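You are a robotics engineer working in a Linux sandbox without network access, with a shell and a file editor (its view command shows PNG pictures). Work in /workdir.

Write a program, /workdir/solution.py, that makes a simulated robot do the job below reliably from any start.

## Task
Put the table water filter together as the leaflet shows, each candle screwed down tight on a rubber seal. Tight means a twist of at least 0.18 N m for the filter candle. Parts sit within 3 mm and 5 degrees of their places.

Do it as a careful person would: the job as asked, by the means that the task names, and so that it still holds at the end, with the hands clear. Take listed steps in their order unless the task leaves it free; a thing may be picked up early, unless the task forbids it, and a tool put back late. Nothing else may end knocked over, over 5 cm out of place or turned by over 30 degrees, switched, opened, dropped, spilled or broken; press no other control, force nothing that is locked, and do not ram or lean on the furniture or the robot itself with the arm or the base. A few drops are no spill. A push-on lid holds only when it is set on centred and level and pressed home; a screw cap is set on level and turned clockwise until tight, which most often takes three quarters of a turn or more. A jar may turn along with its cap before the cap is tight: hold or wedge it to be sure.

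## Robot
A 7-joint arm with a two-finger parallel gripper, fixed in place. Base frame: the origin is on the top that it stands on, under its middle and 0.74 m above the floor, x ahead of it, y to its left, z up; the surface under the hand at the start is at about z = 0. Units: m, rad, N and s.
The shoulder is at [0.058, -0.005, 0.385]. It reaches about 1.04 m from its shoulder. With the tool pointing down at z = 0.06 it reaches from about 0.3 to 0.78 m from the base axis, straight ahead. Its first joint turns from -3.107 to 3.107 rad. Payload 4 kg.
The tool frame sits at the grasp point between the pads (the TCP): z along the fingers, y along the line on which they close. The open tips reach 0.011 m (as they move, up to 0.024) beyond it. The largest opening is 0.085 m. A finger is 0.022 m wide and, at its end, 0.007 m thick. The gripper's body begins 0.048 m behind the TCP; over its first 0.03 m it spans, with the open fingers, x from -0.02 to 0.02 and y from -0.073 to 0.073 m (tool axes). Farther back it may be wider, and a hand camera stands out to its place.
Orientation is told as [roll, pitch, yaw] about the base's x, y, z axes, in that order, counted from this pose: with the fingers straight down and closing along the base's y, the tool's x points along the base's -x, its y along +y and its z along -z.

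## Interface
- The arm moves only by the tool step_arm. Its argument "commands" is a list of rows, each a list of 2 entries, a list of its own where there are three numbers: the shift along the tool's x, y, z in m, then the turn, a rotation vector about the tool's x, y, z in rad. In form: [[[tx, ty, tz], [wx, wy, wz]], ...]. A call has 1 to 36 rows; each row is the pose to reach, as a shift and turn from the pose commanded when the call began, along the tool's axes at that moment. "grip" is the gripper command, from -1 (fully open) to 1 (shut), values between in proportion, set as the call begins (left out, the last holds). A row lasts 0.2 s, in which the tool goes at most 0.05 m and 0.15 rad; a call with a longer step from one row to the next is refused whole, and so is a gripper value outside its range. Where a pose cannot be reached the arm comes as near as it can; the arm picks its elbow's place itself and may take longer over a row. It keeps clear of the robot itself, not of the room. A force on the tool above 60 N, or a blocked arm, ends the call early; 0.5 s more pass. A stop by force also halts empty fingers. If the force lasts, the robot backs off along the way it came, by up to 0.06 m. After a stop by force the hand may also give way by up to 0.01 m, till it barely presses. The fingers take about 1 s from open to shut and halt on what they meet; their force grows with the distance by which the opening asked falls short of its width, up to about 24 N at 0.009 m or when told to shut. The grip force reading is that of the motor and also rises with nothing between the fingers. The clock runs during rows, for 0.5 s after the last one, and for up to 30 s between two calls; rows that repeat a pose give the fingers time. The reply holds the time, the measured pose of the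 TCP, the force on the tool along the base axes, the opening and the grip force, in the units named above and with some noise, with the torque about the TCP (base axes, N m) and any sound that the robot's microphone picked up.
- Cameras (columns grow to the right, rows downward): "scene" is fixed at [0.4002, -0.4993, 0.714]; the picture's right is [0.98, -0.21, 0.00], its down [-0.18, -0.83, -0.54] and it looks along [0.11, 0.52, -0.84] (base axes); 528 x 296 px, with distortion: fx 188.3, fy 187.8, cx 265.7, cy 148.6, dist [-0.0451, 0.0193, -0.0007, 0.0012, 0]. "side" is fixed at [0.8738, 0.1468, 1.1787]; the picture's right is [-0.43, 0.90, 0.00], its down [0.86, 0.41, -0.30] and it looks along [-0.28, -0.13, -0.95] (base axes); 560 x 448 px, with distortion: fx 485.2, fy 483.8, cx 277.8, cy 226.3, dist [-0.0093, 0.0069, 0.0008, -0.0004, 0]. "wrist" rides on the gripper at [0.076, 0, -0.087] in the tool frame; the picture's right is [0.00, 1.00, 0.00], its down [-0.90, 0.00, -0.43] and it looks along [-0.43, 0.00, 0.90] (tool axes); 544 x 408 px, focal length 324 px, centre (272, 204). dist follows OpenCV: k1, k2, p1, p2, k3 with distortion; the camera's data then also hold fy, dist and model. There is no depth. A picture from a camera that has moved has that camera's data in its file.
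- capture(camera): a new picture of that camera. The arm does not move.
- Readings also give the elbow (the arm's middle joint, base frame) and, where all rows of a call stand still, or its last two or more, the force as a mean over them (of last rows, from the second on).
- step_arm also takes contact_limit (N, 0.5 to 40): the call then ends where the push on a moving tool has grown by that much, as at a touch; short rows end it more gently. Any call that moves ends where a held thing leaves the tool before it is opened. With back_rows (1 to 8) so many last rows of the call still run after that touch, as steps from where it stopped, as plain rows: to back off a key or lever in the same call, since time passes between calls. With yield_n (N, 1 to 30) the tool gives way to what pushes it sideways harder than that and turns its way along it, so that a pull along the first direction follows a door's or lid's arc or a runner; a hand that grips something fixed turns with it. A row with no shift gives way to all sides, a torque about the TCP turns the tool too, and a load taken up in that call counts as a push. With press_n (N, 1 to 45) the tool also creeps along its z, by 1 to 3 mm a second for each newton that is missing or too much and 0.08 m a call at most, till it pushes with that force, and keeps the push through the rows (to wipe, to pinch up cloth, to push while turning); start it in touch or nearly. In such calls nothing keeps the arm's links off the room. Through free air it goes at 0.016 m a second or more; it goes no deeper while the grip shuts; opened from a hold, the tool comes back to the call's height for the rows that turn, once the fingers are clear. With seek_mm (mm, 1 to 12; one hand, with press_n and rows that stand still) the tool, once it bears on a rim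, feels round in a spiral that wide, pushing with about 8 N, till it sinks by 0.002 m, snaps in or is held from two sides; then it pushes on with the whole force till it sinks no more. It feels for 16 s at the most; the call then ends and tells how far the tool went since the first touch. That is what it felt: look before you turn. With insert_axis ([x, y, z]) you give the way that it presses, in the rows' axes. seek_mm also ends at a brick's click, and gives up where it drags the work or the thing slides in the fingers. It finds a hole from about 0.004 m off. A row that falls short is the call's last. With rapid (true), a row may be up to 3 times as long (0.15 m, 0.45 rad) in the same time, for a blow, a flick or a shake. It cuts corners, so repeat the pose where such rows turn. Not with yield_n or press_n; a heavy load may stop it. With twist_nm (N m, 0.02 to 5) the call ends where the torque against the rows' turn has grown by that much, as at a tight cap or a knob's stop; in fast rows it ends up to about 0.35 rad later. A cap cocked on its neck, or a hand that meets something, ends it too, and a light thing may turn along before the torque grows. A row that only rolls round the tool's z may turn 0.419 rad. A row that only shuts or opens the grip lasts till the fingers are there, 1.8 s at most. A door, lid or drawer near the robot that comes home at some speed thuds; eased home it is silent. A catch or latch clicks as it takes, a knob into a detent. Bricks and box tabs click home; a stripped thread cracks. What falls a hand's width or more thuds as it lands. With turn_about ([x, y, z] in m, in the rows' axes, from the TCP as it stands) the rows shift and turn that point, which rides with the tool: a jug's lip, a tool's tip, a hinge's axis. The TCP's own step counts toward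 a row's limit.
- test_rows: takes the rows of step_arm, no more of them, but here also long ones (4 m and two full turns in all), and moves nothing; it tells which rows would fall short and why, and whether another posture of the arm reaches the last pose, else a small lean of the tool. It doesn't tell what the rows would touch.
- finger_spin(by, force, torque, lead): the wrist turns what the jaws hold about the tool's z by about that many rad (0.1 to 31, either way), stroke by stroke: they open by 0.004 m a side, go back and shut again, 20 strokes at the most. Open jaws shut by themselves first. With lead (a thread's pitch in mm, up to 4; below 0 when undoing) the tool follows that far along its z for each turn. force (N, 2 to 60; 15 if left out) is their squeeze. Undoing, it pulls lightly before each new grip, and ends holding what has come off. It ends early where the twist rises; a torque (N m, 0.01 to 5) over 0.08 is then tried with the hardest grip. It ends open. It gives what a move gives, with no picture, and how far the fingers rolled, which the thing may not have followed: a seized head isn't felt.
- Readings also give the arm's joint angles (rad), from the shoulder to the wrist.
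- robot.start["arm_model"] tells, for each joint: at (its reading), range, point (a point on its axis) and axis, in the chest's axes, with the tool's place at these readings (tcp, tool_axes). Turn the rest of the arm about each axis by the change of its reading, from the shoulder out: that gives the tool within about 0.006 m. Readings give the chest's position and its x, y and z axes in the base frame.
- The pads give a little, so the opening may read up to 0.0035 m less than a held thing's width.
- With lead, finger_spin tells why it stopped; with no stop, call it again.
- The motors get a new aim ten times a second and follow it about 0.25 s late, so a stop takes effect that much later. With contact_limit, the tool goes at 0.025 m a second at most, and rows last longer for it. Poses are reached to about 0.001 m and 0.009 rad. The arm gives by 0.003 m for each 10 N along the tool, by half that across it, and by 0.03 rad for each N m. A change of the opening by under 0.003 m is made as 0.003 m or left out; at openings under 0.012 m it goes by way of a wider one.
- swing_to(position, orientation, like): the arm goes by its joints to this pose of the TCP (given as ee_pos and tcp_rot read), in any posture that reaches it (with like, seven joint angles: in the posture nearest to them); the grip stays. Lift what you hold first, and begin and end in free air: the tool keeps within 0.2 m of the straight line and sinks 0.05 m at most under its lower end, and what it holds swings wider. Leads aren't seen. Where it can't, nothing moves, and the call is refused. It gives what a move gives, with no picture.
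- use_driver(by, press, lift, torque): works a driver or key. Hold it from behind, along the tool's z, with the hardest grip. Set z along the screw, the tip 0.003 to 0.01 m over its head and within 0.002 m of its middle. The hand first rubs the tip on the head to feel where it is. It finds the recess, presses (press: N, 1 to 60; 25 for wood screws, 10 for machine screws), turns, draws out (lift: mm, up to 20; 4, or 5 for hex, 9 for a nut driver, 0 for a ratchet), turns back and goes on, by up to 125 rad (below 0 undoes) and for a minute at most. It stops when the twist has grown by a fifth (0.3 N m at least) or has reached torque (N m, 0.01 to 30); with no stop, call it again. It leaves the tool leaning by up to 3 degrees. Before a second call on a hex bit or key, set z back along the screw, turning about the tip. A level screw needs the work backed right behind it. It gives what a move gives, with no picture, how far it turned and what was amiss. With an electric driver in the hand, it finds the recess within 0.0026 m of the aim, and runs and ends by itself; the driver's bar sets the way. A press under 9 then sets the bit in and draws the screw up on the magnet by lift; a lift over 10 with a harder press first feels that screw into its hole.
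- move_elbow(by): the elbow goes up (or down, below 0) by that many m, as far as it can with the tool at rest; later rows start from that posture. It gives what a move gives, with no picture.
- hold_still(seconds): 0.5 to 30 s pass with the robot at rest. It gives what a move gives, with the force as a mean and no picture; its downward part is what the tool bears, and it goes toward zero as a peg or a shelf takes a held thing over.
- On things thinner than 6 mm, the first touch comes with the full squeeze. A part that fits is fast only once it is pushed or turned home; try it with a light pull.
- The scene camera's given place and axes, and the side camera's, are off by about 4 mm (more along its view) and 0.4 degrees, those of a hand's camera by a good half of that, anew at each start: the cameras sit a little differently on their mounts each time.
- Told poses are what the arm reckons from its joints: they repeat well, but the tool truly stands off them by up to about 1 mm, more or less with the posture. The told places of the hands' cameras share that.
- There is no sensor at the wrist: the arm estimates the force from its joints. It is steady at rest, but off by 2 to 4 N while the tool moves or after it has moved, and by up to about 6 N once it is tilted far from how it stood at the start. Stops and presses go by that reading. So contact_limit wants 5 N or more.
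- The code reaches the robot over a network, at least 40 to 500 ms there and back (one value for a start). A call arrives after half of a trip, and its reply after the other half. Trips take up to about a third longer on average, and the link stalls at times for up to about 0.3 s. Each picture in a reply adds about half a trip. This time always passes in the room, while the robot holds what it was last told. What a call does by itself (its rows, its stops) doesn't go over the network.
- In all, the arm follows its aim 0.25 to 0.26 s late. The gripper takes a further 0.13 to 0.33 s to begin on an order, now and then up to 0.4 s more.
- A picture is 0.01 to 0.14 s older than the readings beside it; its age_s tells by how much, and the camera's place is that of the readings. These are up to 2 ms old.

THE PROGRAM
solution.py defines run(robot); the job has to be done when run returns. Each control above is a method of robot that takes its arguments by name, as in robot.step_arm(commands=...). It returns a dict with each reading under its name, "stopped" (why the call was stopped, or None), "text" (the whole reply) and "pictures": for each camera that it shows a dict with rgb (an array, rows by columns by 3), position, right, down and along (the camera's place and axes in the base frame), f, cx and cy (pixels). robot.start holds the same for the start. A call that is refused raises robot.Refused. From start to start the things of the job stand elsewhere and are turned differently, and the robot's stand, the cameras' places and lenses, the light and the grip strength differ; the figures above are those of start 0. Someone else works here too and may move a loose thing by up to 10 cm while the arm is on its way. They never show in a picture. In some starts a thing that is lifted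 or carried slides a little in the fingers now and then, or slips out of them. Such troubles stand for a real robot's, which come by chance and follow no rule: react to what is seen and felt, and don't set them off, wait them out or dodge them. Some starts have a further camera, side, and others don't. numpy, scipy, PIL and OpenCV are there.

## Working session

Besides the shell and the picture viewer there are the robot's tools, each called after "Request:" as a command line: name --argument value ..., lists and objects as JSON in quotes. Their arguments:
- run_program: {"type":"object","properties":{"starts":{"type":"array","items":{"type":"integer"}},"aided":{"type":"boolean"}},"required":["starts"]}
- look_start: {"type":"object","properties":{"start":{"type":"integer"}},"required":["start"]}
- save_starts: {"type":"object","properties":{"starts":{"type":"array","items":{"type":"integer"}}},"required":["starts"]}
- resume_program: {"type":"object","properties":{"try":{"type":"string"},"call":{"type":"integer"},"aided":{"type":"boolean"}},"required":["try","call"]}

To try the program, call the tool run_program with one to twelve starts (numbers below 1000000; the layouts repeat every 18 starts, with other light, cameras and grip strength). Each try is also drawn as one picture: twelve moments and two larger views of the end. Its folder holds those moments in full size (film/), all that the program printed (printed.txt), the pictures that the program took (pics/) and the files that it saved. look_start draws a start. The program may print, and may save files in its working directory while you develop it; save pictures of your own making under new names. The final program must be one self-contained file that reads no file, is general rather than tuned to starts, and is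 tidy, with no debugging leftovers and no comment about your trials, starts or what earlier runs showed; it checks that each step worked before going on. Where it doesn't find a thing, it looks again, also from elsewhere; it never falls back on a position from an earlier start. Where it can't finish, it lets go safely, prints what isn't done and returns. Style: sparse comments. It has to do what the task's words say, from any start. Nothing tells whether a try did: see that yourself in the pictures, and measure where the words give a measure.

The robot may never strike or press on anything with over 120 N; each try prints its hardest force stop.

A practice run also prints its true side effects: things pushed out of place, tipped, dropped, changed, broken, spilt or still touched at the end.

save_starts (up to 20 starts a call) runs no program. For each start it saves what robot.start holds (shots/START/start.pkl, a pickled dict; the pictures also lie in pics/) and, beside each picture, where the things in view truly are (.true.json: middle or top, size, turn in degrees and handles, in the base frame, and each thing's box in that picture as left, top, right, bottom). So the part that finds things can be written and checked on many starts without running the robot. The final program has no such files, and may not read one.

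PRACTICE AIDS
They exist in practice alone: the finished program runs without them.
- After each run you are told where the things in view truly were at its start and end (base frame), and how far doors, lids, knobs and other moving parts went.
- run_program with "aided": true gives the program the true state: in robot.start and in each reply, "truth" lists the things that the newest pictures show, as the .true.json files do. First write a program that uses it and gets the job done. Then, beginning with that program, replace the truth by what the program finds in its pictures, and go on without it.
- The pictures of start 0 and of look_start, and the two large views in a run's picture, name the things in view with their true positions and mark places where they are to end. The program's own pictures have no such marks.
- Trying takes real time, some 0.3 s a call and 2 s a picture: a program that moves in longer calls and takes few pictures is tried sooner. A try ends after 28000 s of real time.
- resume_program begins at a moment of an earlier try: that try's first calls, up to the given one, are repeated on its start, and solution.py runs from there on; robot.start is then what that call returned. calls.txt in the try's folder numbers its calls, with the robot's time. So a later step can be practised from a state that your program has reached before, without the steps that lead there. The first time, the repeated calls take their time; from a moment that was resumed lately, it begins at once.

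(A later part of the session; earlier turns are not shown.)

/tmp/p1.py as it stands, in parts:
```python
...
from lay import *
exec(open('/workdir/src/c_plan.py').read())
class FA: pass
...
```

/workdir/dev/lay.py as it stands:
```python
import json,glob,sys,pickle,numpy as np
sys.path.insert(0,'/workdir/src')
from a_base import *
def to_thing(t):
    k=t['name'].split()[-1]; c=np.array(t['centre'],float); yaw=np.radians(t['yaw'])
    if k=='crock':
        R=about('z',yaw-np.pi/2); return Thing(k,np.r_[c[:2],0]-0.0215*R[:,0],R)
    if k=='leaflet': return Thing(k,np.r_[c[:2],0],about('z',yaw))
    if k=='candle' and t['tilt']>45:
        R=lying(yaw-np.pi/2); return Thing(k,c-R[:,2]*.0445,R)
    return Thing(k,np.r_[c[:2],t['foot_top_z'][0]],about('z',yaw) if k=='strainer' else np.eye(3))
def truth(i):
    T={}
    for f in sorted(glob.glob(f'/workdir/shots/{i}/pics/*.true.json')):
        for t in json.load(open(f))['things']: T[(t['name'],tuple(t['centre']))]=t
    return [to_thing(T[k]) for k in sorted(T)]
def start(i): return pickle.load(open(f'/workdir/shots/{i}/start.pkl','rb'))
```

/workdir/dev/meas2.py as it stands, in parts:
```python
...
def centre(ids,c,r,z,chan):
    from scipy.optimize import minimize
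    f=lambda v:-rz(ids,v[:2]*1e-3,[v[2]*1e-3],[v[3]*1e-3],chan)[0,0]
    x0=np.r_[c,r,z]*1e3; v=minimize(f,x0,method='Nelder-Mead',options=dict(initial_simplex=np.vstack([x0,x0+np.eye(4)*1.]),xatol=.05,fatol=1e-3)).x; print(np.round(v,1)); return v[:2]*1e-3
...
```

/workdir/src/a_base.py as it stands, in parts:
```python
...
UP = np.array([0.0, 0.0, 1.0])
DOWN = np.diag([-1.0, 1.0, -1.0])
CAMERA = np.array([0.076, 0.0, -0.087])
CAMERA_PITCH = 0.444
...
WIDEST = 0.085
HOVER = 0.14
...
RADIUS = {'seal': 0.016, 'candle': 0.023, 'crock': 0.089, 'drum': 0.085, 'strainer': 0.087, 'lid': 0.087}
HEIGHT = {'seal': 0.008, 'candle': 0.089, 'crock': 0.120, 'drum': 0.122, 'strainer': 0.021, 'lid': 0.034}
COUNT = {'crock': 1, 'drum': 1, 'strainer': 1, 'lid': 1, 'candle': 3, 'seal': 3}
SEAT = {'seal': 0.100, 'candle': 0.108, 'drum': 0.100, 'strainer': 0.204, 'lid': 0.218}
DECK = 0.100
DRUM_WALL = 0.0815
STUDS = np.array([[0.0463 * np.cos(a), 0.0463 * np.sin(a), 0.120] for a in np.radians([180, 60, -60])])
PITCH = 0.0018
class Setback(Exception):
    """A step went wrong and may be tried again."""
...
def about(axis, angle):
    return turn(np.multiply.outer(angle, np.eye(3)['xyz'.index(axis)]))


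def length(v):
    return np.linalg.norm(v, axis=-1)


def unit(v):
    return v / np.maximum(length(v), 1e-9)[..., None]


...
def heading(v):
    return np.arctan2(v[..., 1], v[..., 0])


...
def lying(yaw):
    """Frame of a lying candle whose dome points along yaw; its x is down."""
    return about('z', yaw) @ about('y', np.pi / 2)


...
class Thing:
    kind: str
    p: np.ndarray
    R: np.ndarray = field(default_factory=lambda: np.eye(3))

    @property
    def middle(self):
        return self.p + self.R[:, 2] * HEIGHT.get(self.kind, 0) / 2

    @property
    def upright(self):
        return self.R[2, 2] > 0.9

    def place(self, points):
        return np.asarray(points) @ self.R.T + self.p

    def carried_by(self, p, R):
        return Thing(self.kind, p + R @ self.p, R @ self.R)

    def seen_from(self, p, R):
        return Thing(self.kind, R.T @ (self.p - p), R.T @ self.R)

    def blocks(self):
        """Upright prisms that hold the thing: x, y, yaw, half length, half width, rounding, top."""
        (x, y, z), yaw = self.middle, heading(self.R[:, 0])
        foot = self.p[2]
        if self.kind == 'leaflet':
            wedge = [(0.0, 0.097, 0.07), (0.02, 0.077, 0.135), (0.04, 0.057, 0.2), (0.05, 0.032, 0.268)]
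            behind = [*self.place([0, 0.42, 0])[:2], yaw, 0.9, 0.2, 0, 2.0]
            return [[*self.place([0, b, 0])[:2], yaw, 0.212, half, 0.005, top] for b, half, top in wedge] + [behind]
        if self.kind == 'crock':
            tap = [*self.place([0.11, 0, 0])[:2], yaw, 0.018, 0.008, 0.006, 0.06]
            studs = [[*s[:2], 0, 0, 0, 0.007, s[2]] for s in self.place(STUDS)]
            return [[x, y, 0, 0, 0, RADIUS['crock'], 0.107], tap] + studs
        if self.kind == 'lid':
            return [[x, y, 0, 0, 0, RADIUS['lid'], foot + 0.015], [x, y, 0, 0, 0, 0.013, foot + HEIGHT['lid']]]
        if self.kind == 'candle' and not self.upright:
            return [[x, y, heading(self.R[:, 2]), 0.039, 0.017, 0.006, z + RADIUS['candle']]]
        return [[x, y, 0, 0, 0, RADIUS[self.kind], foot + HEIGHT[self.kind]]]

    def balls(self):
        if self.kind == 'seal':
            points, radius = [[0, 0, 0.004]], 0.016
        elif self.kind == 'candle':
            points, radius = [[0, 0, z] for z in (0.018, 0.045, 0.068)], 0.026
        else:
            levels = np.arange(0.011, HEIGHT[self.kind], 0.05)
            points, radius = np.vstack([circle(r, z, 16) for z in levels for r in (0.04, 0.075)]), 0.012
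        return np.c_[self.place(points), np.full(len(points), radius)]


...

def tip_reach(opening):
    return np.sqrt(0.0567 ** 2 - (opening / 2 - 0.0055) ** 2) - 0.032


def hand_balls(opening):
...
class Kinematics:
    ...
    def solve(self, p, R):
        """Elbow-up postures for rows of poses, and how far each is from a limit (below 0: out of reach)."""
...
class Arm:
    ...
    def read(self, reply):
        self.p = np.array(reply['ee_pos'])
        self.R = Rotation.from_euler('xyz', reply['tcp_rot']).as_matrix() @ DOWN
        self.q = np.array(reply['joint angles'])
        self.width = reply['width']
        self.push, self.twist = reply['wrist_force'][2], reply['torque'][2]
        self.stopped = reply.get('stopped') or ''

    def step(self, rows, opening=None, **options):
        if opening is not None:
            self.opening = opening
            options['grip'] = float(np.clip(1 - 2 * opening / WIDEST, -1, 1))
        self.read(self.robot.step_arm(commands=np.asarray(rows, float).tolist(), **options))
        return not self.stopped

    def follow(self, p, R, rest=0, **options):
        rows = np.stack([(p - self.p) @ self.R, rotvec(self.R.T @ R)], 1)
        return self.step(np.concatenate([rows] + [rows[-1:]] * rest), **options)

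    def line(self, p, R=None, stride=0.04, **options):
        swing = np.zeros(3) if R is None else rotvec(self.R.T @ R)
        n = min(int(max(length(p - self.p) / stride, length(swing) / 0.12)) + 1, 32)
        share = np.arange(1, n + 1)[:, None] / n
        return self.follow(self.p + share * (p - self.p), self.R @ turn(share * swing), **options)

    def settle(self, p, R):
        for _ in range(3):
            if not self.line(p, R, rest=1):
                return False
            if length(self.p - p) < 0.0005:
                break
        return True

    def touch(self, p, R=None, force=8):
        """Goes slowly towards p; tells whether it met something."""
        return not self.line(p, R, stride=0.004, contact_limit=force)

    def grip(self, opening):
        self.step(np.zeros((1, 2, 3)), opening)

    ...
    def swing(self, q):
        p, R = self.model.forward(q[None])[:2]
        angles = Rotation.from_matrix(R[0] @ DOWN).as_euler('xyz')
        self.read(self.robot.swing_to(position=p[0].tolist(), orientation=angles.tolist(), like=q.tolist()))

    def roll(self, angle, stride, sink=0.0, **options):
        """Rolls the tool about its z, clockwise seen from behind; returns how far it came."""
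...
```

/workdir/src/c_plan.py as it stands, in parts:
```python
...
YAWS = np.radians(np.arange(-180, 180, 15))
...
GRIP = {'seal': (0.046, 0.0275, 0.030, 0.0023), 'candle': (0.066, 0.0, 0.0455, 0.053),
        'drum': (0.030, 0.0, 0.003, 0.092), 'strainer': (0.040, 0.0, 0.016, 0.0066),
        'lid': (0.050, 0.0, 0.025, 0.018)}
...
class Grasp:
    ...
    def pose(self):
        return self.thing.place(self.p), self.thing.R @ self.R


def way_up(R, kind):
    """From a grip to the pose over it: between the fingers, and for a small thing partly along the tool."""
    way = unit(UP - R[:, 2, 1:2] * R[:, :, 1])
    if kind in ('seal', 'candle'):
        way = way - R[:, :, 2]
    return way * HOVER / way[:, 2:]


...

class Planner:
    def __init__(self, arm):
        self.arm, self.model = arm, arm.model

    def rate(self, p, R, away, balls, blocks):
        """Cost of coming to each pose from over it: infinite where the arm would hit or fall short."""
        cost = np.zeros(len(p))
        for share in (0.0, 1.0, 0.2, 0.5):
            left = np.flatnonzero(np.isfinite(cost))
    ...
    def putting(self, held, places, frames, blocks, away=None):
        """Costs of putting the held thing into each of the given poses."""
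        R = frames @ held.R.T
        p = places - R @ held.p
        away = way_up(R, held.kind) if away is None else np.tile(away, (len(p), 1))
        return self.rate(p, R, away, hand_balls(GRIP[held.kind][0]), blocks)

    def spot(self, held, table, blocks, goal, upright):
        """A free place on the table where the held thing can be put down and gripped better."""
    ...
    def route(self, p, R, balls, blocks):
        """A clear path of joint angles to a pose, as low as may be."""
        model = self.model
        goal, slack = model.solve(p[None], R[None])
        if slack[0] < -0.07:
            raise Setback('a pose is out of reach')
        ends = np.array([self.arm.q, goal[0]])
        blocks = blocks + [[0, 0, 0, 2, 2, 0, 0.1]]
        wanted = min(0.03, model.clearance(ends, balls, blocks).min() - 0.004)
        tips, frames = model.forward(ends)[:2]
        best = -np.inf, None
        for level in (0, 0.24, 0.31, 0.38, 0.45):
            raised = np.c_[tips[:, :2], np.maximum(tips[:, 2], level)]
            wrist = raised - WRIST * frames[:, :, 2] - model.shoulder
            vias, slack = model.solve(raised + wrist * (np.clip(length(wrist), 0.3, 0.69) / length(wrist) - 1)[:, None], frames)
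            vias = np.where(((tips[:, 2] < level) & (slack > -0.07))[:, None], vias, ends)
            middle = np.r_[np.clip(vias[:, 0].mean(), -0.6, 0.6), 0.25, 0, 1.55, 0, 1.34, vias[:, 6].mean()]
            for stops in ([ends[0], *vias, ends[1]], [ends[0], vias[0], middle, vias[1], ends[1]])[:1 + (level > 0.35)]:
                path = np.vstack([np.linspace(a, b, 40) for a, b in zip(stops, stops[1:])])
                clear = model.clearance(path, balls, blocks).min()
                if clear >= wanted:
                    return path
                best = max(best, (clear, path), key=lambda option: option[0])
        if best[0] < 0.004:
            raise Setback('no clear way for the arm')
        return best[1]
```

```bash
cd /workdir; python3 - <<'E'
s=open('src/a_base.py').read()
a=s.index("    def blocks(self):"); b=s.index("    def balls(self):")
s=s[:a]+'''    def blocks(self):
        foot, yaw = self.p[2], heading(self.R[:, 0])
        if self.kind == 'leaflet':
            wedge = [(0.0, 0.097, 0.07), (0.02, 0.077, 0.135), (0.04, 0.057, 0.2), (0.05, 0.032, 0.268)]
            wall = block(self.place([0, 0.42, 0]), 0, 2.0, (0.9, 0.2), yaw)
            return [block(self.place([0, y, 0]), 0.005, top, (0.212, half), yaw) for y, half, top in wedge] + [wall]
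        if self.kind == 'crock':
            tap = block(self.place([0.11, 0, 0]), 0.006, 0.06, (0.018, 0.008), yaw)
            return [block(self.p, RADIUS['crock'], 0.107), tap] + [block(s, 0.007, s[2]) for s in self.place(STUDS)]
        if self.kind == 'lid':
            return [block(self.p, RADIUS['lid'], foot + 0.015), block(self.p, 0.013, foot + HEIGHT['lid'])]
        if self.kind == 'candle' and not self.upright:
            return [block(self.middle, 0.006, foot + RADIUS['candle'], (0.039, 0.017), heading(self.R[:, 2]))]
        return [block(self.p, RADIUS[self.kind], foot + HEIGHT[self.kind])]

'''+s[b:]
a=s.index("STAND = "); b=s.index("def tip_reach")
s=s[:a]+'''def block(centre, rounding, top, half=(0, 0), yaw=0, bottom=-1):
    """An obstacle: an upright prism on a rounded rectangle."""
    return [centre[0], centre[1], rounding, top, *half, yaw, bottom]


STAND = [block((0, 0), 0.14, 0.09), block((0.02, 0.049), 0.002, 0.108, (0.105, 0.17), bottom=0.075),
         block((0.06, 0), 0.055, 0.44), block((-0.05, 0.176), 0.032, 1.2, bottom=0.075)]


def distance(points, blocks):
    x, y, rounding, top, half_x, half_y, yaw, bottom = np.asarray(blocks, float).T
    dx, dy, z = points[..., :1] - x, points[..., 1:2] - y, points[..., 2:]
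    c, s = np.cos(yaw), np.sin(yaw)

    def outside(a, b):
        return np.hypot(np.maximum(a, 0), np.maximum(b, 0)) + np.minimum(np.maximum(a, b), 0)

    side = outside(np.abs(c * dx + s * dy) - half_x, np.abs(c * dy - s * dx) - half_y) - rounding
    return outside(side, np.maximum(z - top, bottom - z)).min(-1)


'''+s[b:]
open('src/a_base.py','w').write(s)
s=open('src/c_plan.py').read()
s=s.replace("blocks + [[0, 0, 0, 2, 2, 0, 0.1]]","blocks + [block((0, 0), 2, 0.1)]")
open('src/c_plan.py','w').write(s)
E
cat > src/d_job.py <<'E'


# ---------------------------------------------------------------- the job

# Places of the hand's camera over the table: x, y, z, heading and tilt in degrees.
OVERVIEW = [(0.30, 0.30, 0.60, 70, -10), (0.62, 0.25, 0.62, 30, 0), (0.68, -0.18, 0.62, -20, 0),
            (0.36, -0.28, 0.62, -60, -6), (0.42, 0.0, 0.60, 0, -15)]
CLOSER = [(0.17, 0.40, 0.50, 90, -18), (0.45, 0.45, 0.52, 45, -5), (0.55, 0.08, 0.52, 0, -15),
          (0.85, 0.0, 0.52, 0, 10), (0.58, -0.36, 0.55, -40, -5), (0.20, -0.38, 0.52, -85, -15)]
# Looks at the studs that tell how the camera sits: wrist angle, height, shift along the tool's x and y.
CALIBRATION = [(2.1, 0.245, -0.02, 0.03), (0.7, 0.33, 0.02, -0.05), (-0.7, 0.245, -0.02, -0.03), (-2.1, 0.28, 0.0, 0.04)]
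# Height of a part's foot where it can first touch on the way down, and where it has to get to.
LANDING = {'seal': (0.120, 0.1165), 'candle': (0.120, 0.1165), 'drum': (0.107, 0.1025),
           'strainer': (0.222, 0.2065), 'lid': (0.225, 0.2205)}
ROLL_LIMIT = 2.6
TIGHT = 0.42
ATTEMPTS = 6


class Job:
    def __init__(self, robot):
        self.arm = Arm(robot)
        self.eye = Eye(self.arm)
        self.planner = Planner(self.arm)
        self.crock = self.leaflet = self.held = self.table = None
        self.loose, self.fitted = [], []

    # -------- what is where

    def blocks(self, *skip):
        things = self.loose + [self.leaflet]
        if self.crock and self.crock not in skip:
            things += [self.crock] + [t.carried_by(self.crock.p, self.crock.R) for t in self.fitted]
        return STAND + [b for t in things if t and t not in skip for b in t.blocks()]

    def lying_about(self, kind):
        return [t for t in self.loose if t.kind == kind]

    def due(self, kind):
        return COUNT[kind] - sum(t.kind == kind for t in self.fitted + [self.held] if t)

    def note(self, view, kind, floors=(0.0,)):
        """Brings the list of loose things of a kind up to date with a picture."""
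        taken = [t.carried_by(self.crock.p, self.crock.R) for t in self.fitted if t.kind == kind]
        found = [t for floor in floors for t in view.find(kind, floor)
                 if all(length(t.middle - other.middle) > 0.012 for other in taken)]
        unseen = [t for t in self.lying_about(kind) if all(length(t.middle - f.middle) > 0.03 for f in found)
                  and not (view.shows(t, self.blocks(t)) and min(abs(t.floor - f) for f in floors) < 0.01)]
        self.loose = [t for t in self.loose if t.kind != kind] + (found + unseen)[:self.due(kind)]
        return found

    def note_all(self, view, but=None):
        view.ignore(self.leaflet)
        for kind in SEAT:
            if kind != but and self.due(kind):
                self.note(view, kind)

    def note_crock(self, view):
        """Finds the crock, by the uppermost part on it; tells whether that is in the picture."""
        top = self.fitted[-1].kind if self.fitted else None
        if top in ('drum', 'strainer', 'lid'):
            found = [Thing('crock', t.p * [1, 1, 0], self.crock.R) for t in view.find(top, SEAT[top])]
        else:
            capped = sum(t.kind == 'candle' for t in self.fitted)
            found = view.find_crock(self.crock, capped)
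        if found:
            self.crock = found[0]
        return bool(found)

    def views(self, viewpoints):
        for x, y, z, pan, tilt in viewpoints:
            R = about('z', np.radians(pan + 180)) @ DOWN @ about('y', np.radians(tilt) + CAMERA_PITCH)
            try:
                path = self.planner.route(np.array([x, y, z]) - R @ CAMERA, R, self.balls(), self.blocks())
            except Setback:
                continue
            self.run_through(path, opening=None if self.held else WIDEST)
            yield self.eye.look(self.held)

    def survey(self):
        arm = self.arm
        arm.line(np.r_[arm.p[:2], max(arm.p[2], 0.46)], opening=WIDEST)
        order = OVERVIEW if arm.q[6] > 0 else OVERVIEW[-2::-1] + OVERVIEW[-1:]
        x, y, z, pan, tilt = order[0]
        R = about('z', np.radians(pan + 180)) @ DOWN @ about('y', np.radians(tilt) + CAMERA_PITCH)
        arm.swing(arm.model.solve((np.array([x, y, z]) - R @ CAMERA)[None], R[None])[0][0])
        views = list(self.views(order))
        self.leaflet = find_leaflet(views)
        for view in views:
            self.note_all(view)
            self.note_crock(view)
        for view in self.views(CLOSER if not self.complete() else []):
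            views.append(view)
            self.leaflet = self.leaflet or find_leaflet(views)
            self.note_all(view)
            self.note_crock(view)
            if self.complete():
                break
        if not self.crock:
            raise Setback('the crock is not to be seen')
        self.table = Delaunay([t.middle[:2] for t in self.loose + [self.crock]] + [[0.05, 0.1], [0.05, -0.1]])

    def complete(self):
        return self.crock and self.leaflet and all(len(self.lying_about(k)) == self.due(k) for k in SEAT)

    def search(self, kind):
        """Looks for a missing part: on and beside the crock, then all over the table."""
        self.over_crock()
        floors = (0.0, DECK) if kind in ('seal', 'candle') else (0.0, SEAT[kind])
        self.note(self.eye.look(), kind, floors)
        near = sorted(OVERVIEW + CLOSER, key=lambda v: length(self.arm.p[:2] - v[:2]))
        for view in self.views([] if self.lying_about(kind) else near):
            self.note_all(view)
            if self.lying_about(kind):
                break
        if not self.lying_about(kind):
            raise Setback(f'no {kind} is to be seen')

    def looking_down(self, target, wrist, height, x=0.0, y=0.0):
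        R = about('z', heading(target - self.arm.model.shoulder) + np.pi + wrist) @ DOWN
        return np.r_[target[:2], height] + R @ [x, y, 0], R

    def over_crock(self):
        """Looks at the crock from above, and for the crock where it has gone."""
        height = 0.2 + max([0.12] + [t.p[2] + HEIGHT[t.kind] for t in self.fitted])
        for _ in range(2):
            self.travel(*self.looking_down(self.crock.p, 0.0, height), opening=None if self.held else WIDEST)
            if self.note_crock(self.eye.look(self.held)):
                return
            if not any(self.note_crock(view) for view in self.views(OVERVIEW[::-1] + CLOSER)):
                break
        raise Setback('the crock is not to be seen')

    def calibrate(self):
        views = []
        for look in CALIBRATION if self.arm.q[6] > 0 else CALIBRATION[::-1]:
            self.travel(*self.looking_down(self.crock.p, *look), opening=WIDEST)
            views.append(self.eye.look())
            if not self.note_crock(views[-1]):
                self.over_crock()
                raise Setback('the crock has moved')
        self.crock = self.eye.calibrate(views, self.crock)

    # -------- moving

    def balls(self):
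        balls = hand_balls(self.arm.width)
        return np.vstack([balls, self.held.balls()]) if self.held else balls

    def moved(self, done):
        if self.held and ('left the tool' in self.arm.stopped or abs(self.arm.width - GRIP[self.held.kind][2]) > 0.012):
            self.check_hold()
        if not done:
            raise Setback(self.arm.stopped)

    def run_through(self, path, **options):
        self.moved(self.arm.run_through(path, **options))

    def travel(self, p, R, opening=None):
        path = self.planner.route(p, R, self.balls(), self.blocks())
        self.run_through(path, opening=opening)
        if np.abs(self.arm.q - path[-1]).max() > 0.5 and self.arm.p[2] > 0.22:
            self.arm.swing(path[-1])
        if length(self.arm.p - p) > 0.008:
            self.moved(self.arm.line(p, R))

    def rise(self, way=HOVER * UP):
        """Goes up from a thing; the first stretch is straight up."""
        goal = self.arm.p + way
        shares = np.array([0.06, 0.14, 0.3, 0.53, 0.77, 1.0])[:, None]
        points = self.arm.p + shares * way * np.where(shares < 0.1, UP, 1)
        done = self.arm.follow(points, np.tile(self.arm.R, (len(points), 1, 1)))
        self.moved(done or not self.held and self.arm.line(goal))

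    def get_clear(self):
        lowest = (self.arm.p + self.balls()[:, :3] @ self.arm.R.T)[:, 2].min()
        over_crock = self.crock and length((self.arm.p - self.crock.p)[:2]) < 0.16
        missing = (0.27 if over_crock else HOVER) - lowest
        if missing > 0.01:
            self.arm.line(self.arm.p + way_up(self.arm.R[None], 'seal')[0] * missing / HOVER)

    # -------- picking up and putting down

    def check_hold(self):
        """Sees how the thing lies in the hand by now; returns the picture."""
        kind = self.held.kind
        view = self.eye.look(self.held)
        gripped = abs(self.arm.width - GRIP[kind][2]) < (0.002 if kind in ('seal', 'drum') else 0.005)
        held = view.in_hand(self.held) if gripped else None
        if held is None:
            if gripped:
                raise Setback(f'the {kind} lies oddly in the hand')
            self.held = None
            self.arm.grip(GRIP[kind][0])
            self.get_clear()
            self.note_all(self.eye.look())
            raise Setback(f'the {kind} is not in the hand')
        self.held = held
        return view

    def best_grasp(self, kind):
        if not self.lying_about(kind):
            self.search(kind)
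        return min((self.planner.grasp(t, self.blocks(t, self.crock if t.floor else None)) for t in self.lying_about(kind)),
                   key=lambda g: g.cost)

    def follow_thing(self, grasp, view):
        """Moves a grasp along with its thing; tells whether that is still about where it was."""
        old = grasp.thing
        found = [t for t in self.note(view, old.kind, (old.floor,)) if t in self.loose and t.upright == old.upright]
        if not found:
            self.loose = [t for t in self.loose if t is not old]
            return False
        new = min(found, key=lambda t: length(t.middle - old.middle))
        p, R = grasp.pose()
        grasp.thing = new
        if new.upright:
            grasp.p, grasp.R = (p - old.p) @ new.R, new.R.T @ R
        return length(new.middle - old.middle) < 0.008 and new.R[:, 2] @ old.R[:, 2] > 0.985

    def pick(self, grasp):
        """Takes a thing up; tells whether it was still there."""
        arm, kind = self.arm, grasp.thing.kind
        p, R = grasp.pose()
        self.travel(p + grasp.away, R, grasp.opening)
        view = self.eye.look()
        self.note_all(view, but=kind)
        if not self.follow_thing(grasp, view):
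            return False
        p, R = grasp.pose()
        near = (0.055 if kind == 'candle' and not grasp.thing.upright else 0.04) / HOVER
        self.moved(arm.line(p + near * grasp.away, R))
        if not self.follow_thing(grasp, self.eye.look()):
            self.moved(arm.line(p + grasp.away))
            self.note(self.eye.look(), kind, (grasp.thing.floor,))
            return False
        p, R = grasp.pose()
        if arm.touch(p + 0.05 * grasp.away, R) or arm.touch(p, R) and length(arm.p - p) > 0.003:
            self.rise(grasp.away)
            raise Setback(f'the fingers met something by the {kind}')
        arm.grip(GRIP[kind][1])
        self.loose.remove(grasp.thing)
        self.held = centred(grasp.thing.seen_from(arm.p, arm.R))
        if abs(arm.width - GRIP[kind][2]) > 0.004:
            self.held = None
            arm.grip(grasp.opening)
            self.rise(grasp.away)
            self.note(self.eye.look(), kind, (grasp.thing.floor,))
            raise Setback(f'the {kind} was not gripped')
        self.rise(grasp.away)
        self.check_hold()
        return True

    def tool_for(self, place):
        """The tool pose that brings the held thing to a place, with as little roll as may be."""
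        R = place.R @ self.held.R.T
        return place.p - R @ self.held.p, R

    def let_go(self, way):
        self.arm.grip(GRIP[self.held.kind][0])
        self.held = None
        self.rise(way)

    def set_down(self, upright=True, keep_clear=()):
        arm, kind = self.arm, self.held.kind
        place = self.planner.spot(self.held, self.table, self.blocks() + list(keep_clear), self.crock.p, upright)
        p, R = self.tool_for(place)
        away = way_up(R[None], kind)[0]
        self.travel(p + away, R)
        try:
            self.check_hold()
        except Setback:
            if not self.held:
                raise
        p, R = self.tool_for(place)
        self.moved(arm.line(p + away * 0.02 / HOVER, R))
        arm.touch(p - 0.005 * UP, force=6)
        self.let_go(away)
        self.loose.append(place)
        self.note(self.eye.look(), kind)

    def make_room(self, thing):
        """Moves the part aside that keeps the hand from a thing."""
        for other in sorted(self.loose, key=lambda t: length(t.middle - thing.middle)):
            if other is not thing and np.isfinite(self.planner.grasp(thing, self.blocks(thing, other)).cost):
                grasp = self.planner.grasp(other, self.blocks(other))
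                if np.isfinite(grasp.cost):
                    if self.pick(grasp):
                        self.set_down(grasp.then != 'lay', other.blocks() + [block(thing.middle, 0.12, 0.05)])
                    return
        raise Setback(f'the hand cannot get at the {thing.kind}')

    def fetch(self, kind):
        """Gets a part into the hand, upright and in a grip that it can be fitted with."""
        for _ in range(10):
            grasp = self.best_grasp(kind)
            if not np.isfinite(grasp.cost):
                self.make_room(grasp.thing)
            elif self.pick(grasp):
                if grasp.then == 'mount':
                    return
                self.set_down(grasp.then == 'stand')
        raise Setback(f'the {kind} could not be taken up')

    # -------- fitting

    def seat(self, kind, height):
        """Where the next part of a kind belongs."""
        index = sum(t.kind == kind for t in self.fitted)
        return np.r_[self.crock.place(STUDS[index] if COUNT[kind] > 1 else np.zeros(3))[:2], height]

    def land(self):
        """Brings the held part over its seat and lowers it till it sits there."""
        arm, kind = self.arm, self.held.kind
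        first, home = LANDING[kind]
        frames = self.crock.R @ about('z', np.array([-np.pi / 2, np.pi / 2]) if kind == 'strainer' else YAWS)
        places = np.tile(self.seat(kind, first), (len(frames), 1))
        cost = self.planner.putting(self.held, places, frames, self.blocks(self.crock), HOVER * UP)
        if not np.isfinite(cost.min()):
            raise Setback(f'the {kind} cannot be brought to its seat in this grip')
        frame = frames[np.argmin(cost)]

        def over(gap):
            return self.tool_for(Thing(kind, self.seat(kind, first + gap), frame))

        self.travel(*over(0.11 if kind in ('candle', 'drum') else 0.07))
        for gap in (0.03, 0.008):
            view = self.check_hold()
            before = self.crock
            if COUNT[kind] > 1 and gap > 0.01 and not self.note_crock(view):
                self.over_crock()
                raise Setback('the crock has moved')
            if length(self.crock.p - before.p) > 0.005 or kind in ('candle', 'drum') and gap > 0.01:
                self.moved(arm.line(*over(arm.p[2] - over(0)[0][2])))
            self.moved(arm.line(*over(gap)) if gap > 0.01 else arm.settle(*over(gap)))
        p, R = over(0)
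        arm.touch(p + (home - first - 0.006) * UP, force=8 if kind == 'candle' else 6)
        foot = first + arm.p[2] - p[2]
        if foot > home:
            self.rise()
            raise Setback(f'the {kind} stopped {1000 * (foot - home):.0f} mm short of its seat')

    def confirm(self, kind, tolerance=0.003):
        """Checks in a picture that the part sits in its place, and counts it as fitted."""
        seat = self.seat(kind, SEAT[kind])
        found = [t for t in self.eye.look().find(kind, SEAT[kind]) if length(t.p - seat) < tolerance]
        if not found:
            raise Setback(f'the {kind} does not sit in its place')
        self.fitted.append(Thing(kind, seat).seen_from(self.crock.p, self.crock.R))
        if COUNT[kind] == 1:
            self.crock = Thing('crock', (self.crock.p + found[0].p * [1, 1, 0]) / 2, self.crock.R)

    def fit_seal(self):
        arm = self.arm
        self.land()
        self.let_go(0.07 * UP)
        R = about('z', heading(arm.R[:, 1]) - np.pi / 2) @ DOWN
        view = self.eye.look()
        self.note_crock(view)
        seat = self.seat('seal', 0.108)
        if not any(length((t.p - seat)[:2]) < 0.006 for t in view.find('seal', 0.11)):
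            raise Setback('the seal has come off its stud')
        bottom = seat + tip_reach(0.018) * UP
        arm.line(bottom + 0.05 * UP, R, opening=0.018, rest=4)
        arm.settle(bottom + 0.02 * UP, R)
        arm.touch(bottom - 0.009 * UP, force=30)
        short = arm.p[2] - bottom[2]
        arm.line(bottom + 0.03 * UP) or arm.line(bottom + 0.03 * UP)
        arm.line(bottom + 0.1 * UP, opening=0.06, rest=2)
        if short > 0.0015:
            raise Setback('the seal is not pushed home')
        self.confirm('seal')

    def screw_down(self):
        """Turns the candle on its stud, stroke by stroke, till it is tight; returns the angle."""
        arm, turned = self.arm, 0.0
        while turned < 30:
            if arm.q[6] < 0.5 - ROLL_LIMIT:
                arm.grip(0.058)
                arm.roll(arm.q[6] - ROLL_LIMIT, 0.15)
                arm.grip(0.0)
            brisk = turned < 18.3
            angle = min(arm.q[6] + ROLL_LIMIT - 0.3, min(18.5 - turned, 5.3) if brisk else 1.4)
            turned += arm.roll(angle, 0.15 if brisk else 0.05, PITCH * angle / (2 * np.pi), twist_nm=0.2 if brisk else 0.15)
            if arm.stopped and self.tighten():
                return turned
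        return None

    def tighten(self):
        for _ in range(12):
            self.arm.step([[[0, 0, 0], [0, 0, 0.02]]] * 2)
            if self.arm.twist >= TIGHT:
                return True
        return False

    def fit_candle(self):
        self.land()
        turned = self.screw_down()
        if turned is None:
            self.rise()
            raise Setback('the candle does not take the thread')
        self.let_go(HOVER * UP)
        self.confirm('candle')

    def fit_on_top(self):
        kind = self.held.kind
        self.land()
        self.let_go(HOVER * UP)
        self.confirm(kind)

    def fit(self, kind):
        if not self.held:
            self.fetch(kind)
        {'seal': self.fit_seal, 'candle': self.fit_candle}.get(kind, self.fit_on_top)()

    def insist(self, step, *args):
        for attempt in range(ATTEMPTS):
            try:
                if self.held and attempt % 2 == 0:
                    self.set_down(self.held.carried_by(self.arm.p, self.arm.R).upright)
                    self.over_crock()
                return step(*args)
            except (Setback, self.arm.robot.Refused) as setback:
                print(f'Setback: {setback}')
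                self.get_clear()
        raise Setback('too many setbacks')

    def assemble(self):
        self.insist(self.survey)
        self.insist(self.calibrate)
        for kind in SEAT:
            for _ in range(COUNT[kind]):
                self.insist(self.fit, kind)

    def withdraw(self):
        if self.held:
            try:
                self.set_down(self.held.carried_by(self.arm.p, self.arm.R).upright)
            except (Setback, self.arm.robot.Refused):
                self.arm.touch(self.arm.p * [1, 1, 0], force=6)
                self.held = None
                self.arm.grip(WIDEST)
        self.get_clear()


def run(robot):
    job = Job(robot)
    try:
        job.assemble()
        print('The filter is put together.')
    except Setback as setback:
        left = [f'{kind} ({COUNT[kind] - sum(t.kind == kind for t in job.fitted)})' for kind in SEAT
                if sum(t.kind == kind for t in job.fitted) < COUNT[kind]]
        print(f'Stopped: {setback}. Not fitted: {", ".join(left)}.')
    job.withdraw()
E
python3 - <<'E'
s=open('/workdir/src/a_base.py').read()
s=s.replace('''    def place(self, points):''','''    @property
    def floor(self):
        return self.p[2] - (0 if self.upright else RADIUS[self.kind])

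    def place(self, points):''')
open('/workdir/src/a_base.py','w').write(s)
s=open('/workdir/src/c_plan.py').read()
s=s.replace('''class Planner:''','''def centred(held):
    """A thing in the tool's frame as the closing fingers leave it."""
    if held.kind == 'drum':
        return Thing('drum', np.r_[held.p[0], np.sign(held.p[1]) * DRUM_WALL, held.p[2]], held.R)
    axis = unit(held.R[:, 2] * [1, 0, 1])
    p = held.middle * [1, 0, 1] - axis * HEIGHT[held.kind] / 2
    x = UP if held.kind == 'candle' and abs(axis[2]) < 0.95 else held.R[:, 0]
    x = unit(x - (x @ axis) * axis)
    return Thing(held.kind, p, np.c_[x, np.cross(axis, x), axis])


class Planner:''')
open('/workdir/src/c_plan.py','w').write(s)
E
cat > dev/aid.py <<'E'


# ---- dev: truth-backed eye
import pickle, time
def to_thing(t):
    k=t['name'].split()[-1]; c=np.array(t['centre'],float); yaw=np.radians(t['yaw'])
    if k=='crock':
        R=about('z',yaw-np.pi/2); return Thing(k,np.r_[c[:2],0]-0.0215*R[:,0],R)
    if k=='leaflet': return Thing(k,np.r_[c[:2],0],about('z',yaw))
    if k=='candle' and t['tilt']>45:
        R=lying(yaw-np.pi/2); return Thing(k,c-R[:,2]*.0445,R)
    return Thing(k,np.r_[c[:2],t['foot_top_z'][0]],about('z',yaw) if k=='strainer' else np.eye(3))
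class TView:
    def __init__(s,truth,arm): s.T=[to_thing(t) for t in truth if t['name'].split()[-1] in list(RADIUS)+['leaflet']]; s.pose=arm.p,arm.R
    def ignore(s,l): pass
    def find(s,kind,floor=0.): return [t for t in s.T if t.kind==kind and abs(t.floor-floor)<.012]
    def shows(s,t,blocks): return False
    def find_crock(s,c,capped): return s.find('crock') or ([c] if c else [])
    def in_hand(s,held):
        c=[t.seen_from(*s.pose) for t in s.T if t.kind==held.kind]
        c=[t for t in c if length(t.middle-held.middle)<.03]
        if c: print('      in hand off',np.round((c[0].middle-held.middle)*1e3,1))
        return held
def find_leaflet(views):
    for v in views:
        if v.find('leaflet'): return v.find('leaflet')[0]
class Eye:
    def __init__(s,arm): s.arm=arm
    def look(s,held=None):
        s.held=held; r=s.arm.robot.capture(camera='wrist'); return TView(r['truth'],s.arm)
    def calibrate(s,views,crock): return crock
E
cat > dev/log.py <<'E'


# ---- dev: logging
import pickle, time, sys, traceback
SHOTS=[]; _T0=time.time(); _JOB=[None]
def _who(skip=('step','follow','line','read','_who','wrap_','moved','run_through','touch','settle','call','<genexpr>','<listcomp>')):
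    f=sys._getframe(2); out=[]
    while f and len(out)<3:
        if f.f_code.co_name not in skip: out.append(f.f_code.co_name)
        f=f.f_back
    return '<'.join(out)
class Spy:
    def __init__(s,r): s.r=r; s.start=r.start; s.Refused=r.Refused; s.last=r.start; s.n=0
    def call(s,name,**k):
        s.n+=1; L=s.last=getattr(s.r,name)(**k)
        extra=' | '.join(l for l in L['text'].split('\n') if l.split(':')[0] not in ('time','ee_pos','tcp_rot','wrist_force','torque','width','gripper_force','joint angles','elbow','chest position','chest axes','mean force','joints allow a turn about the tool\'s z of'))
        print(f"{s.n:3d} t{L['time']:.0f}/{time.time()-_T0:.0f} {_who()} n{len(k.get('commands',[]))} p{L['ee_pos']} q{np.round(L['joint angles'],2).tolist()} F{L['wrist_force']} Tz{L['torque'][2]} w{L['width']} g{L['gripper_force']} {extra[:200]}".replace(', ',' '))
        return L
    def step_arm(s,**k): return s.call('step_arm',**k)
    def swing_to(s,**k): return s.call('swing_to',**k)
    def hold_still(s,**k): return s.call('hold_still',**k)
    def capture(s,**k):
        s.n+=1; r=s.r.capture(**k); j=_JOB[0]; pic=dict(r['pictures'][k['camera']])
        tt=lambda t:None if t is None else (t.kind,t.p,t.R)
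        pic['rgb']=cv2.imencode('.png',pic['rgb'])[1]
        SHOTS.append(dict(n=s.n,who=_who(),pic=pic,p=j.arm.p,R=j.arm.R,width=j.arm.width,held=tt(j.held),fitted=[tt(t) for t in j.fitted],crock=tt(j.crock),leaflet=tt(j.leaflet),loose=[tt(t) for t in j.loose],mount=getattr(j.eye,'mount',None),truth=r.get('truth')))
        print(f'{s.n:3d} picture {len(SHOTS)-1} {_who()}')
        return r
_init=Job.__init__
def _init2(s,r): _init(s,r); _JOB[0]=s
Job.__init__=_init2
_run=run
def run(robot):
    try: (globals().get('dev_run') or _run)(Spy(robot))
    except Exception: traceback.print_exc(file=sys.stdout)
    finally: pickle.dump(SHOTS,open('shots.pkl','wb'))
E
cat > dev/build.py <<'E'
import sys,os
R='/workdir/'
parts=['src/a_base.py','src/b_vision.py','src/c_plan.py','src/d_job.py']
extra=sys.argv[1:]
if 'aid' in extra: parts.remove('src/b_vision.py')
s=''.join(open(R+p).read() for p in parts)+''.join(open(R+'dev/%s.py'%e).read() for e in extra)
compile(s,'solution.py','exec'); open(R+'solution.py','w').write(s); print(len(s.split('\n')),'lines')
E
python3 dev/build.py aid log; python3 /tmp/p1.py 2>/dev/null | grep -E "^(9|1|11|17) "
```

```text
981 lines
1 seal:mount/nan/0.1 FAIL seal [ 0.9  -0.02  0.  ]
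9 rows 231 seal:mount/10/0.6 seal:mount/20/2.7 cand:mount/nan/0.1 cand:stand/48/3.4 cand:lay/0/5.1 drum:mount/nan/0.3 lid:mount/20/1.2
11 rows 234 seal:mount/10/0.6 seal:mount/20/1.1 seal:mount/20/1.6 cand:stand/40/3.4 cand:stand/46/4.1 cand:lay/0/5.1 drum:mount/nan/0.1 lid:mount/10/0.7
17 rows 217 cand:stand/46/3.9 cand:lay/37/7.1 lid:mount/20/1.2
```

Request:
run_program --starts '[0]' --aided true

```text
start 0: the program ran to its end; ended at 718 s after 403 calls; force stops 0; side effects: none; picture: runs/013_start0/film.png
truly, at the start (base frame, m): rubber seal middle [0.715, -0.12, 0.004], turned -175.0 degrees; rubber seal middle [0.465, 0.146, 0.004], turned -98.0 degrees; rubber seal middle [0.422, 0.269, 0.004], turned -129.0 degrees; filter drum middle [0.259, 0.059, 0.061], turned -47.0 degrees; silt strainer middle [0.539, -0.342, 0.011], turned 48.0 degrees; filter lid middle [0.181, 0.394, 0.017], turned -31.0 degrees; filter candle middle [0.413, -0.22, 0.023], turned -37.0 degrees; filter candle middle [0.6, 0.114, 0.023], turned 17.0 degrees; filter candle middle [0.78, -0.281, 0.023], turned -15.0 degrees; filter crock middle [0.482, -0.041, 0.06], turned 135.0 degrees
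truly, at the end (base frame, m): rubber seal middle [0.512, -0.068, 0.104], turned -178.0 degrees; rubber seal middle [0.456, -0.012, 0.104], turned -113.0 degrees; rubber seal middle [0.435, -0.089, 0.104], turned -160.0 degrees; filter drum middle [0.466, -0.056, 0.161], turned -17.0 degrees; silt strainer middle [0.467, -0.057, 0.215], turned 133.0 degrees; filter lid middle [0.467, -0.057, 0.235], turned -106.0 degrees; filter candle middle [0.511, -0.068, 0.152], turned -3.0 degrees; filter candle middle [0.434, -0.089, 0.152], turned 19.0 degrees; filter candle middle [0.455, -0.012, 0.152], turned -23.0 degrees; filter crock middle [0.482, -0.041, 0.06], turned 135.0 degrees
5] Tz0.02 w0.0401 g0.1 
383 picture 79 look<confirm<fit_on_top
384 t692/854 step_arm<travel<pick n16 p[0.1816 0.3942 0.1818] q[1.03 0.59 -0.34 1.92 0.3 0.68 -0.28] F[0.7 -1.2 1.4] Tz-0.17 w0.05 g0.0 
385 picture 80 look<pick<fetch
386 t693/855 step_arm<pick<fetch n3 p[0.1808 0.3937 0.0814] q[1.12 0.8 -0.21 1.98 0.4 0.4 -0.37] F[0.6 -1.3 1.1] Tz-0.03 w0.05 g0.0 
387 picture 81 look<pick<fetch
388 t696/857 step_arm<pick<fetch n9 p[0.1819 0.3947 0.0496] q[1.15 0.87 -0.17 1.98 0.42 0.32 -0.39] F[0.7 -0.7 1.3] Tz0.05 w0.05 g0.1 
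389 t697/858 step_arm<pick<fetch n2 p[0.1806 0.3943 0.0425] q[1.16 0.89 -0.16 1.98 0.42 0.3 -0.39] F[1.3 -1.8 1.5] Tz-0.02 w0.05 g0.0 
390 t699/859 step_arm<grip<pick n1 p[0.1811 0.394 0.0425] q[1.16 0.89 -0.16 1.98 0.42 0.3 -0.39] F[1.0 -1.2 1.4] Tz-0.06 w0.0253 g24.0 
391 t701/861 step_arm<rise<pick n6 p[0.1815 0.3936 0.1834] q[1.03 0.58 -0.34 1.93 0.3 0.67 -0.28] F[0.5 -0.2 1.1] Tz0.01 w0.0253 g23.5 
392 picture 82 look<check_hold<pick
      in hand off [ 0.3 -0.6 -0.1]
393 t706/866 step_arm<travel<land n18 p[0.4681 -0.0546 0.337] q[-0.08 0.31 0.08 1.72 -0.02 1.12 0.12] F[1.0 -0.1 -0.9] Tz-0.08 w0.0253 g23.2 
394 picture 83 look<check_hold<land
      in hand off [0.  0.3 0.5]
395 t707/868 step_arm<land<fit_on_top n1 p[0.4674 -0.0567 0.2975] q[-0.08 0.36 0.08 1.79 -0.03 0.99 0.14] F[-0.3 0.9 -0.2] Tz0.05 w0.0253 g23.6 
396 picture 84 look<check_hold<land
      in hand off [-1.4 -0.7 -0. ]
397 t710/870 step_arm<land<fit_on_top n2 p[0.4662 -0.0571 0.2763] q[-0.09 0.38 0.07 1.84 -0.04 0.92 0.15] F[1.2 0.2 -1.2] Tz0.09 w0.0253 g23.3 
398 t711/871 step_arm<land<fit_on_top n2 p[0.4672 -0.0563 0.275] q[-0.08 0.39 0.08 1.83 -0.03 0.92 0.13] F[0.6 -0.9 -0.9] Tz0.01 w0.0253 g23.7 
399 t712/872 step_arm<land<fit_on_top n2 p[0.4672 -0.0563 0.2751] q[-0.08 0.39 0.08 1.83 -0.03 0.92 0.13] F[0.7 -0.9 -1.0] Tz0.01 w0.0253 g24.1 
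400 t714/876 step_arm<land<fit_on_top n5 p[0.4675 -0.0568 0.2605] q[-0.09 0.41 0.07 1.85 -0.03 0.87 0.14] F[0.1 -0.1 1.7] Tz-0.04 w0.0253 g23.8 stopped in row 5: the force on the tool changed by as much as was asked; the commanded pose now lies on the row's line as far along as the tool got
401 t715/879 step_arm<grip<let_go n1 p[0.4667 -0.0566 0.2603] q[-0.09 0.41 0.07 1.86 -0.03 0.87 0.14] F[0.4 -0.1 1.6] Tz0.0 w0.05 g0.2 
402 t717/880 step_arm<rise<let_go n6 p[0.4667 -0.0575 0.4005] q[-0.08 0.25 0.08 1.58 -0.02 1.3 0.13] F[-0.5 -1.0 -0.7] Tz0.04 w0.05 g0.1 
403 picture 85 look<confirm<fit_on_top
The filter is put together.
```

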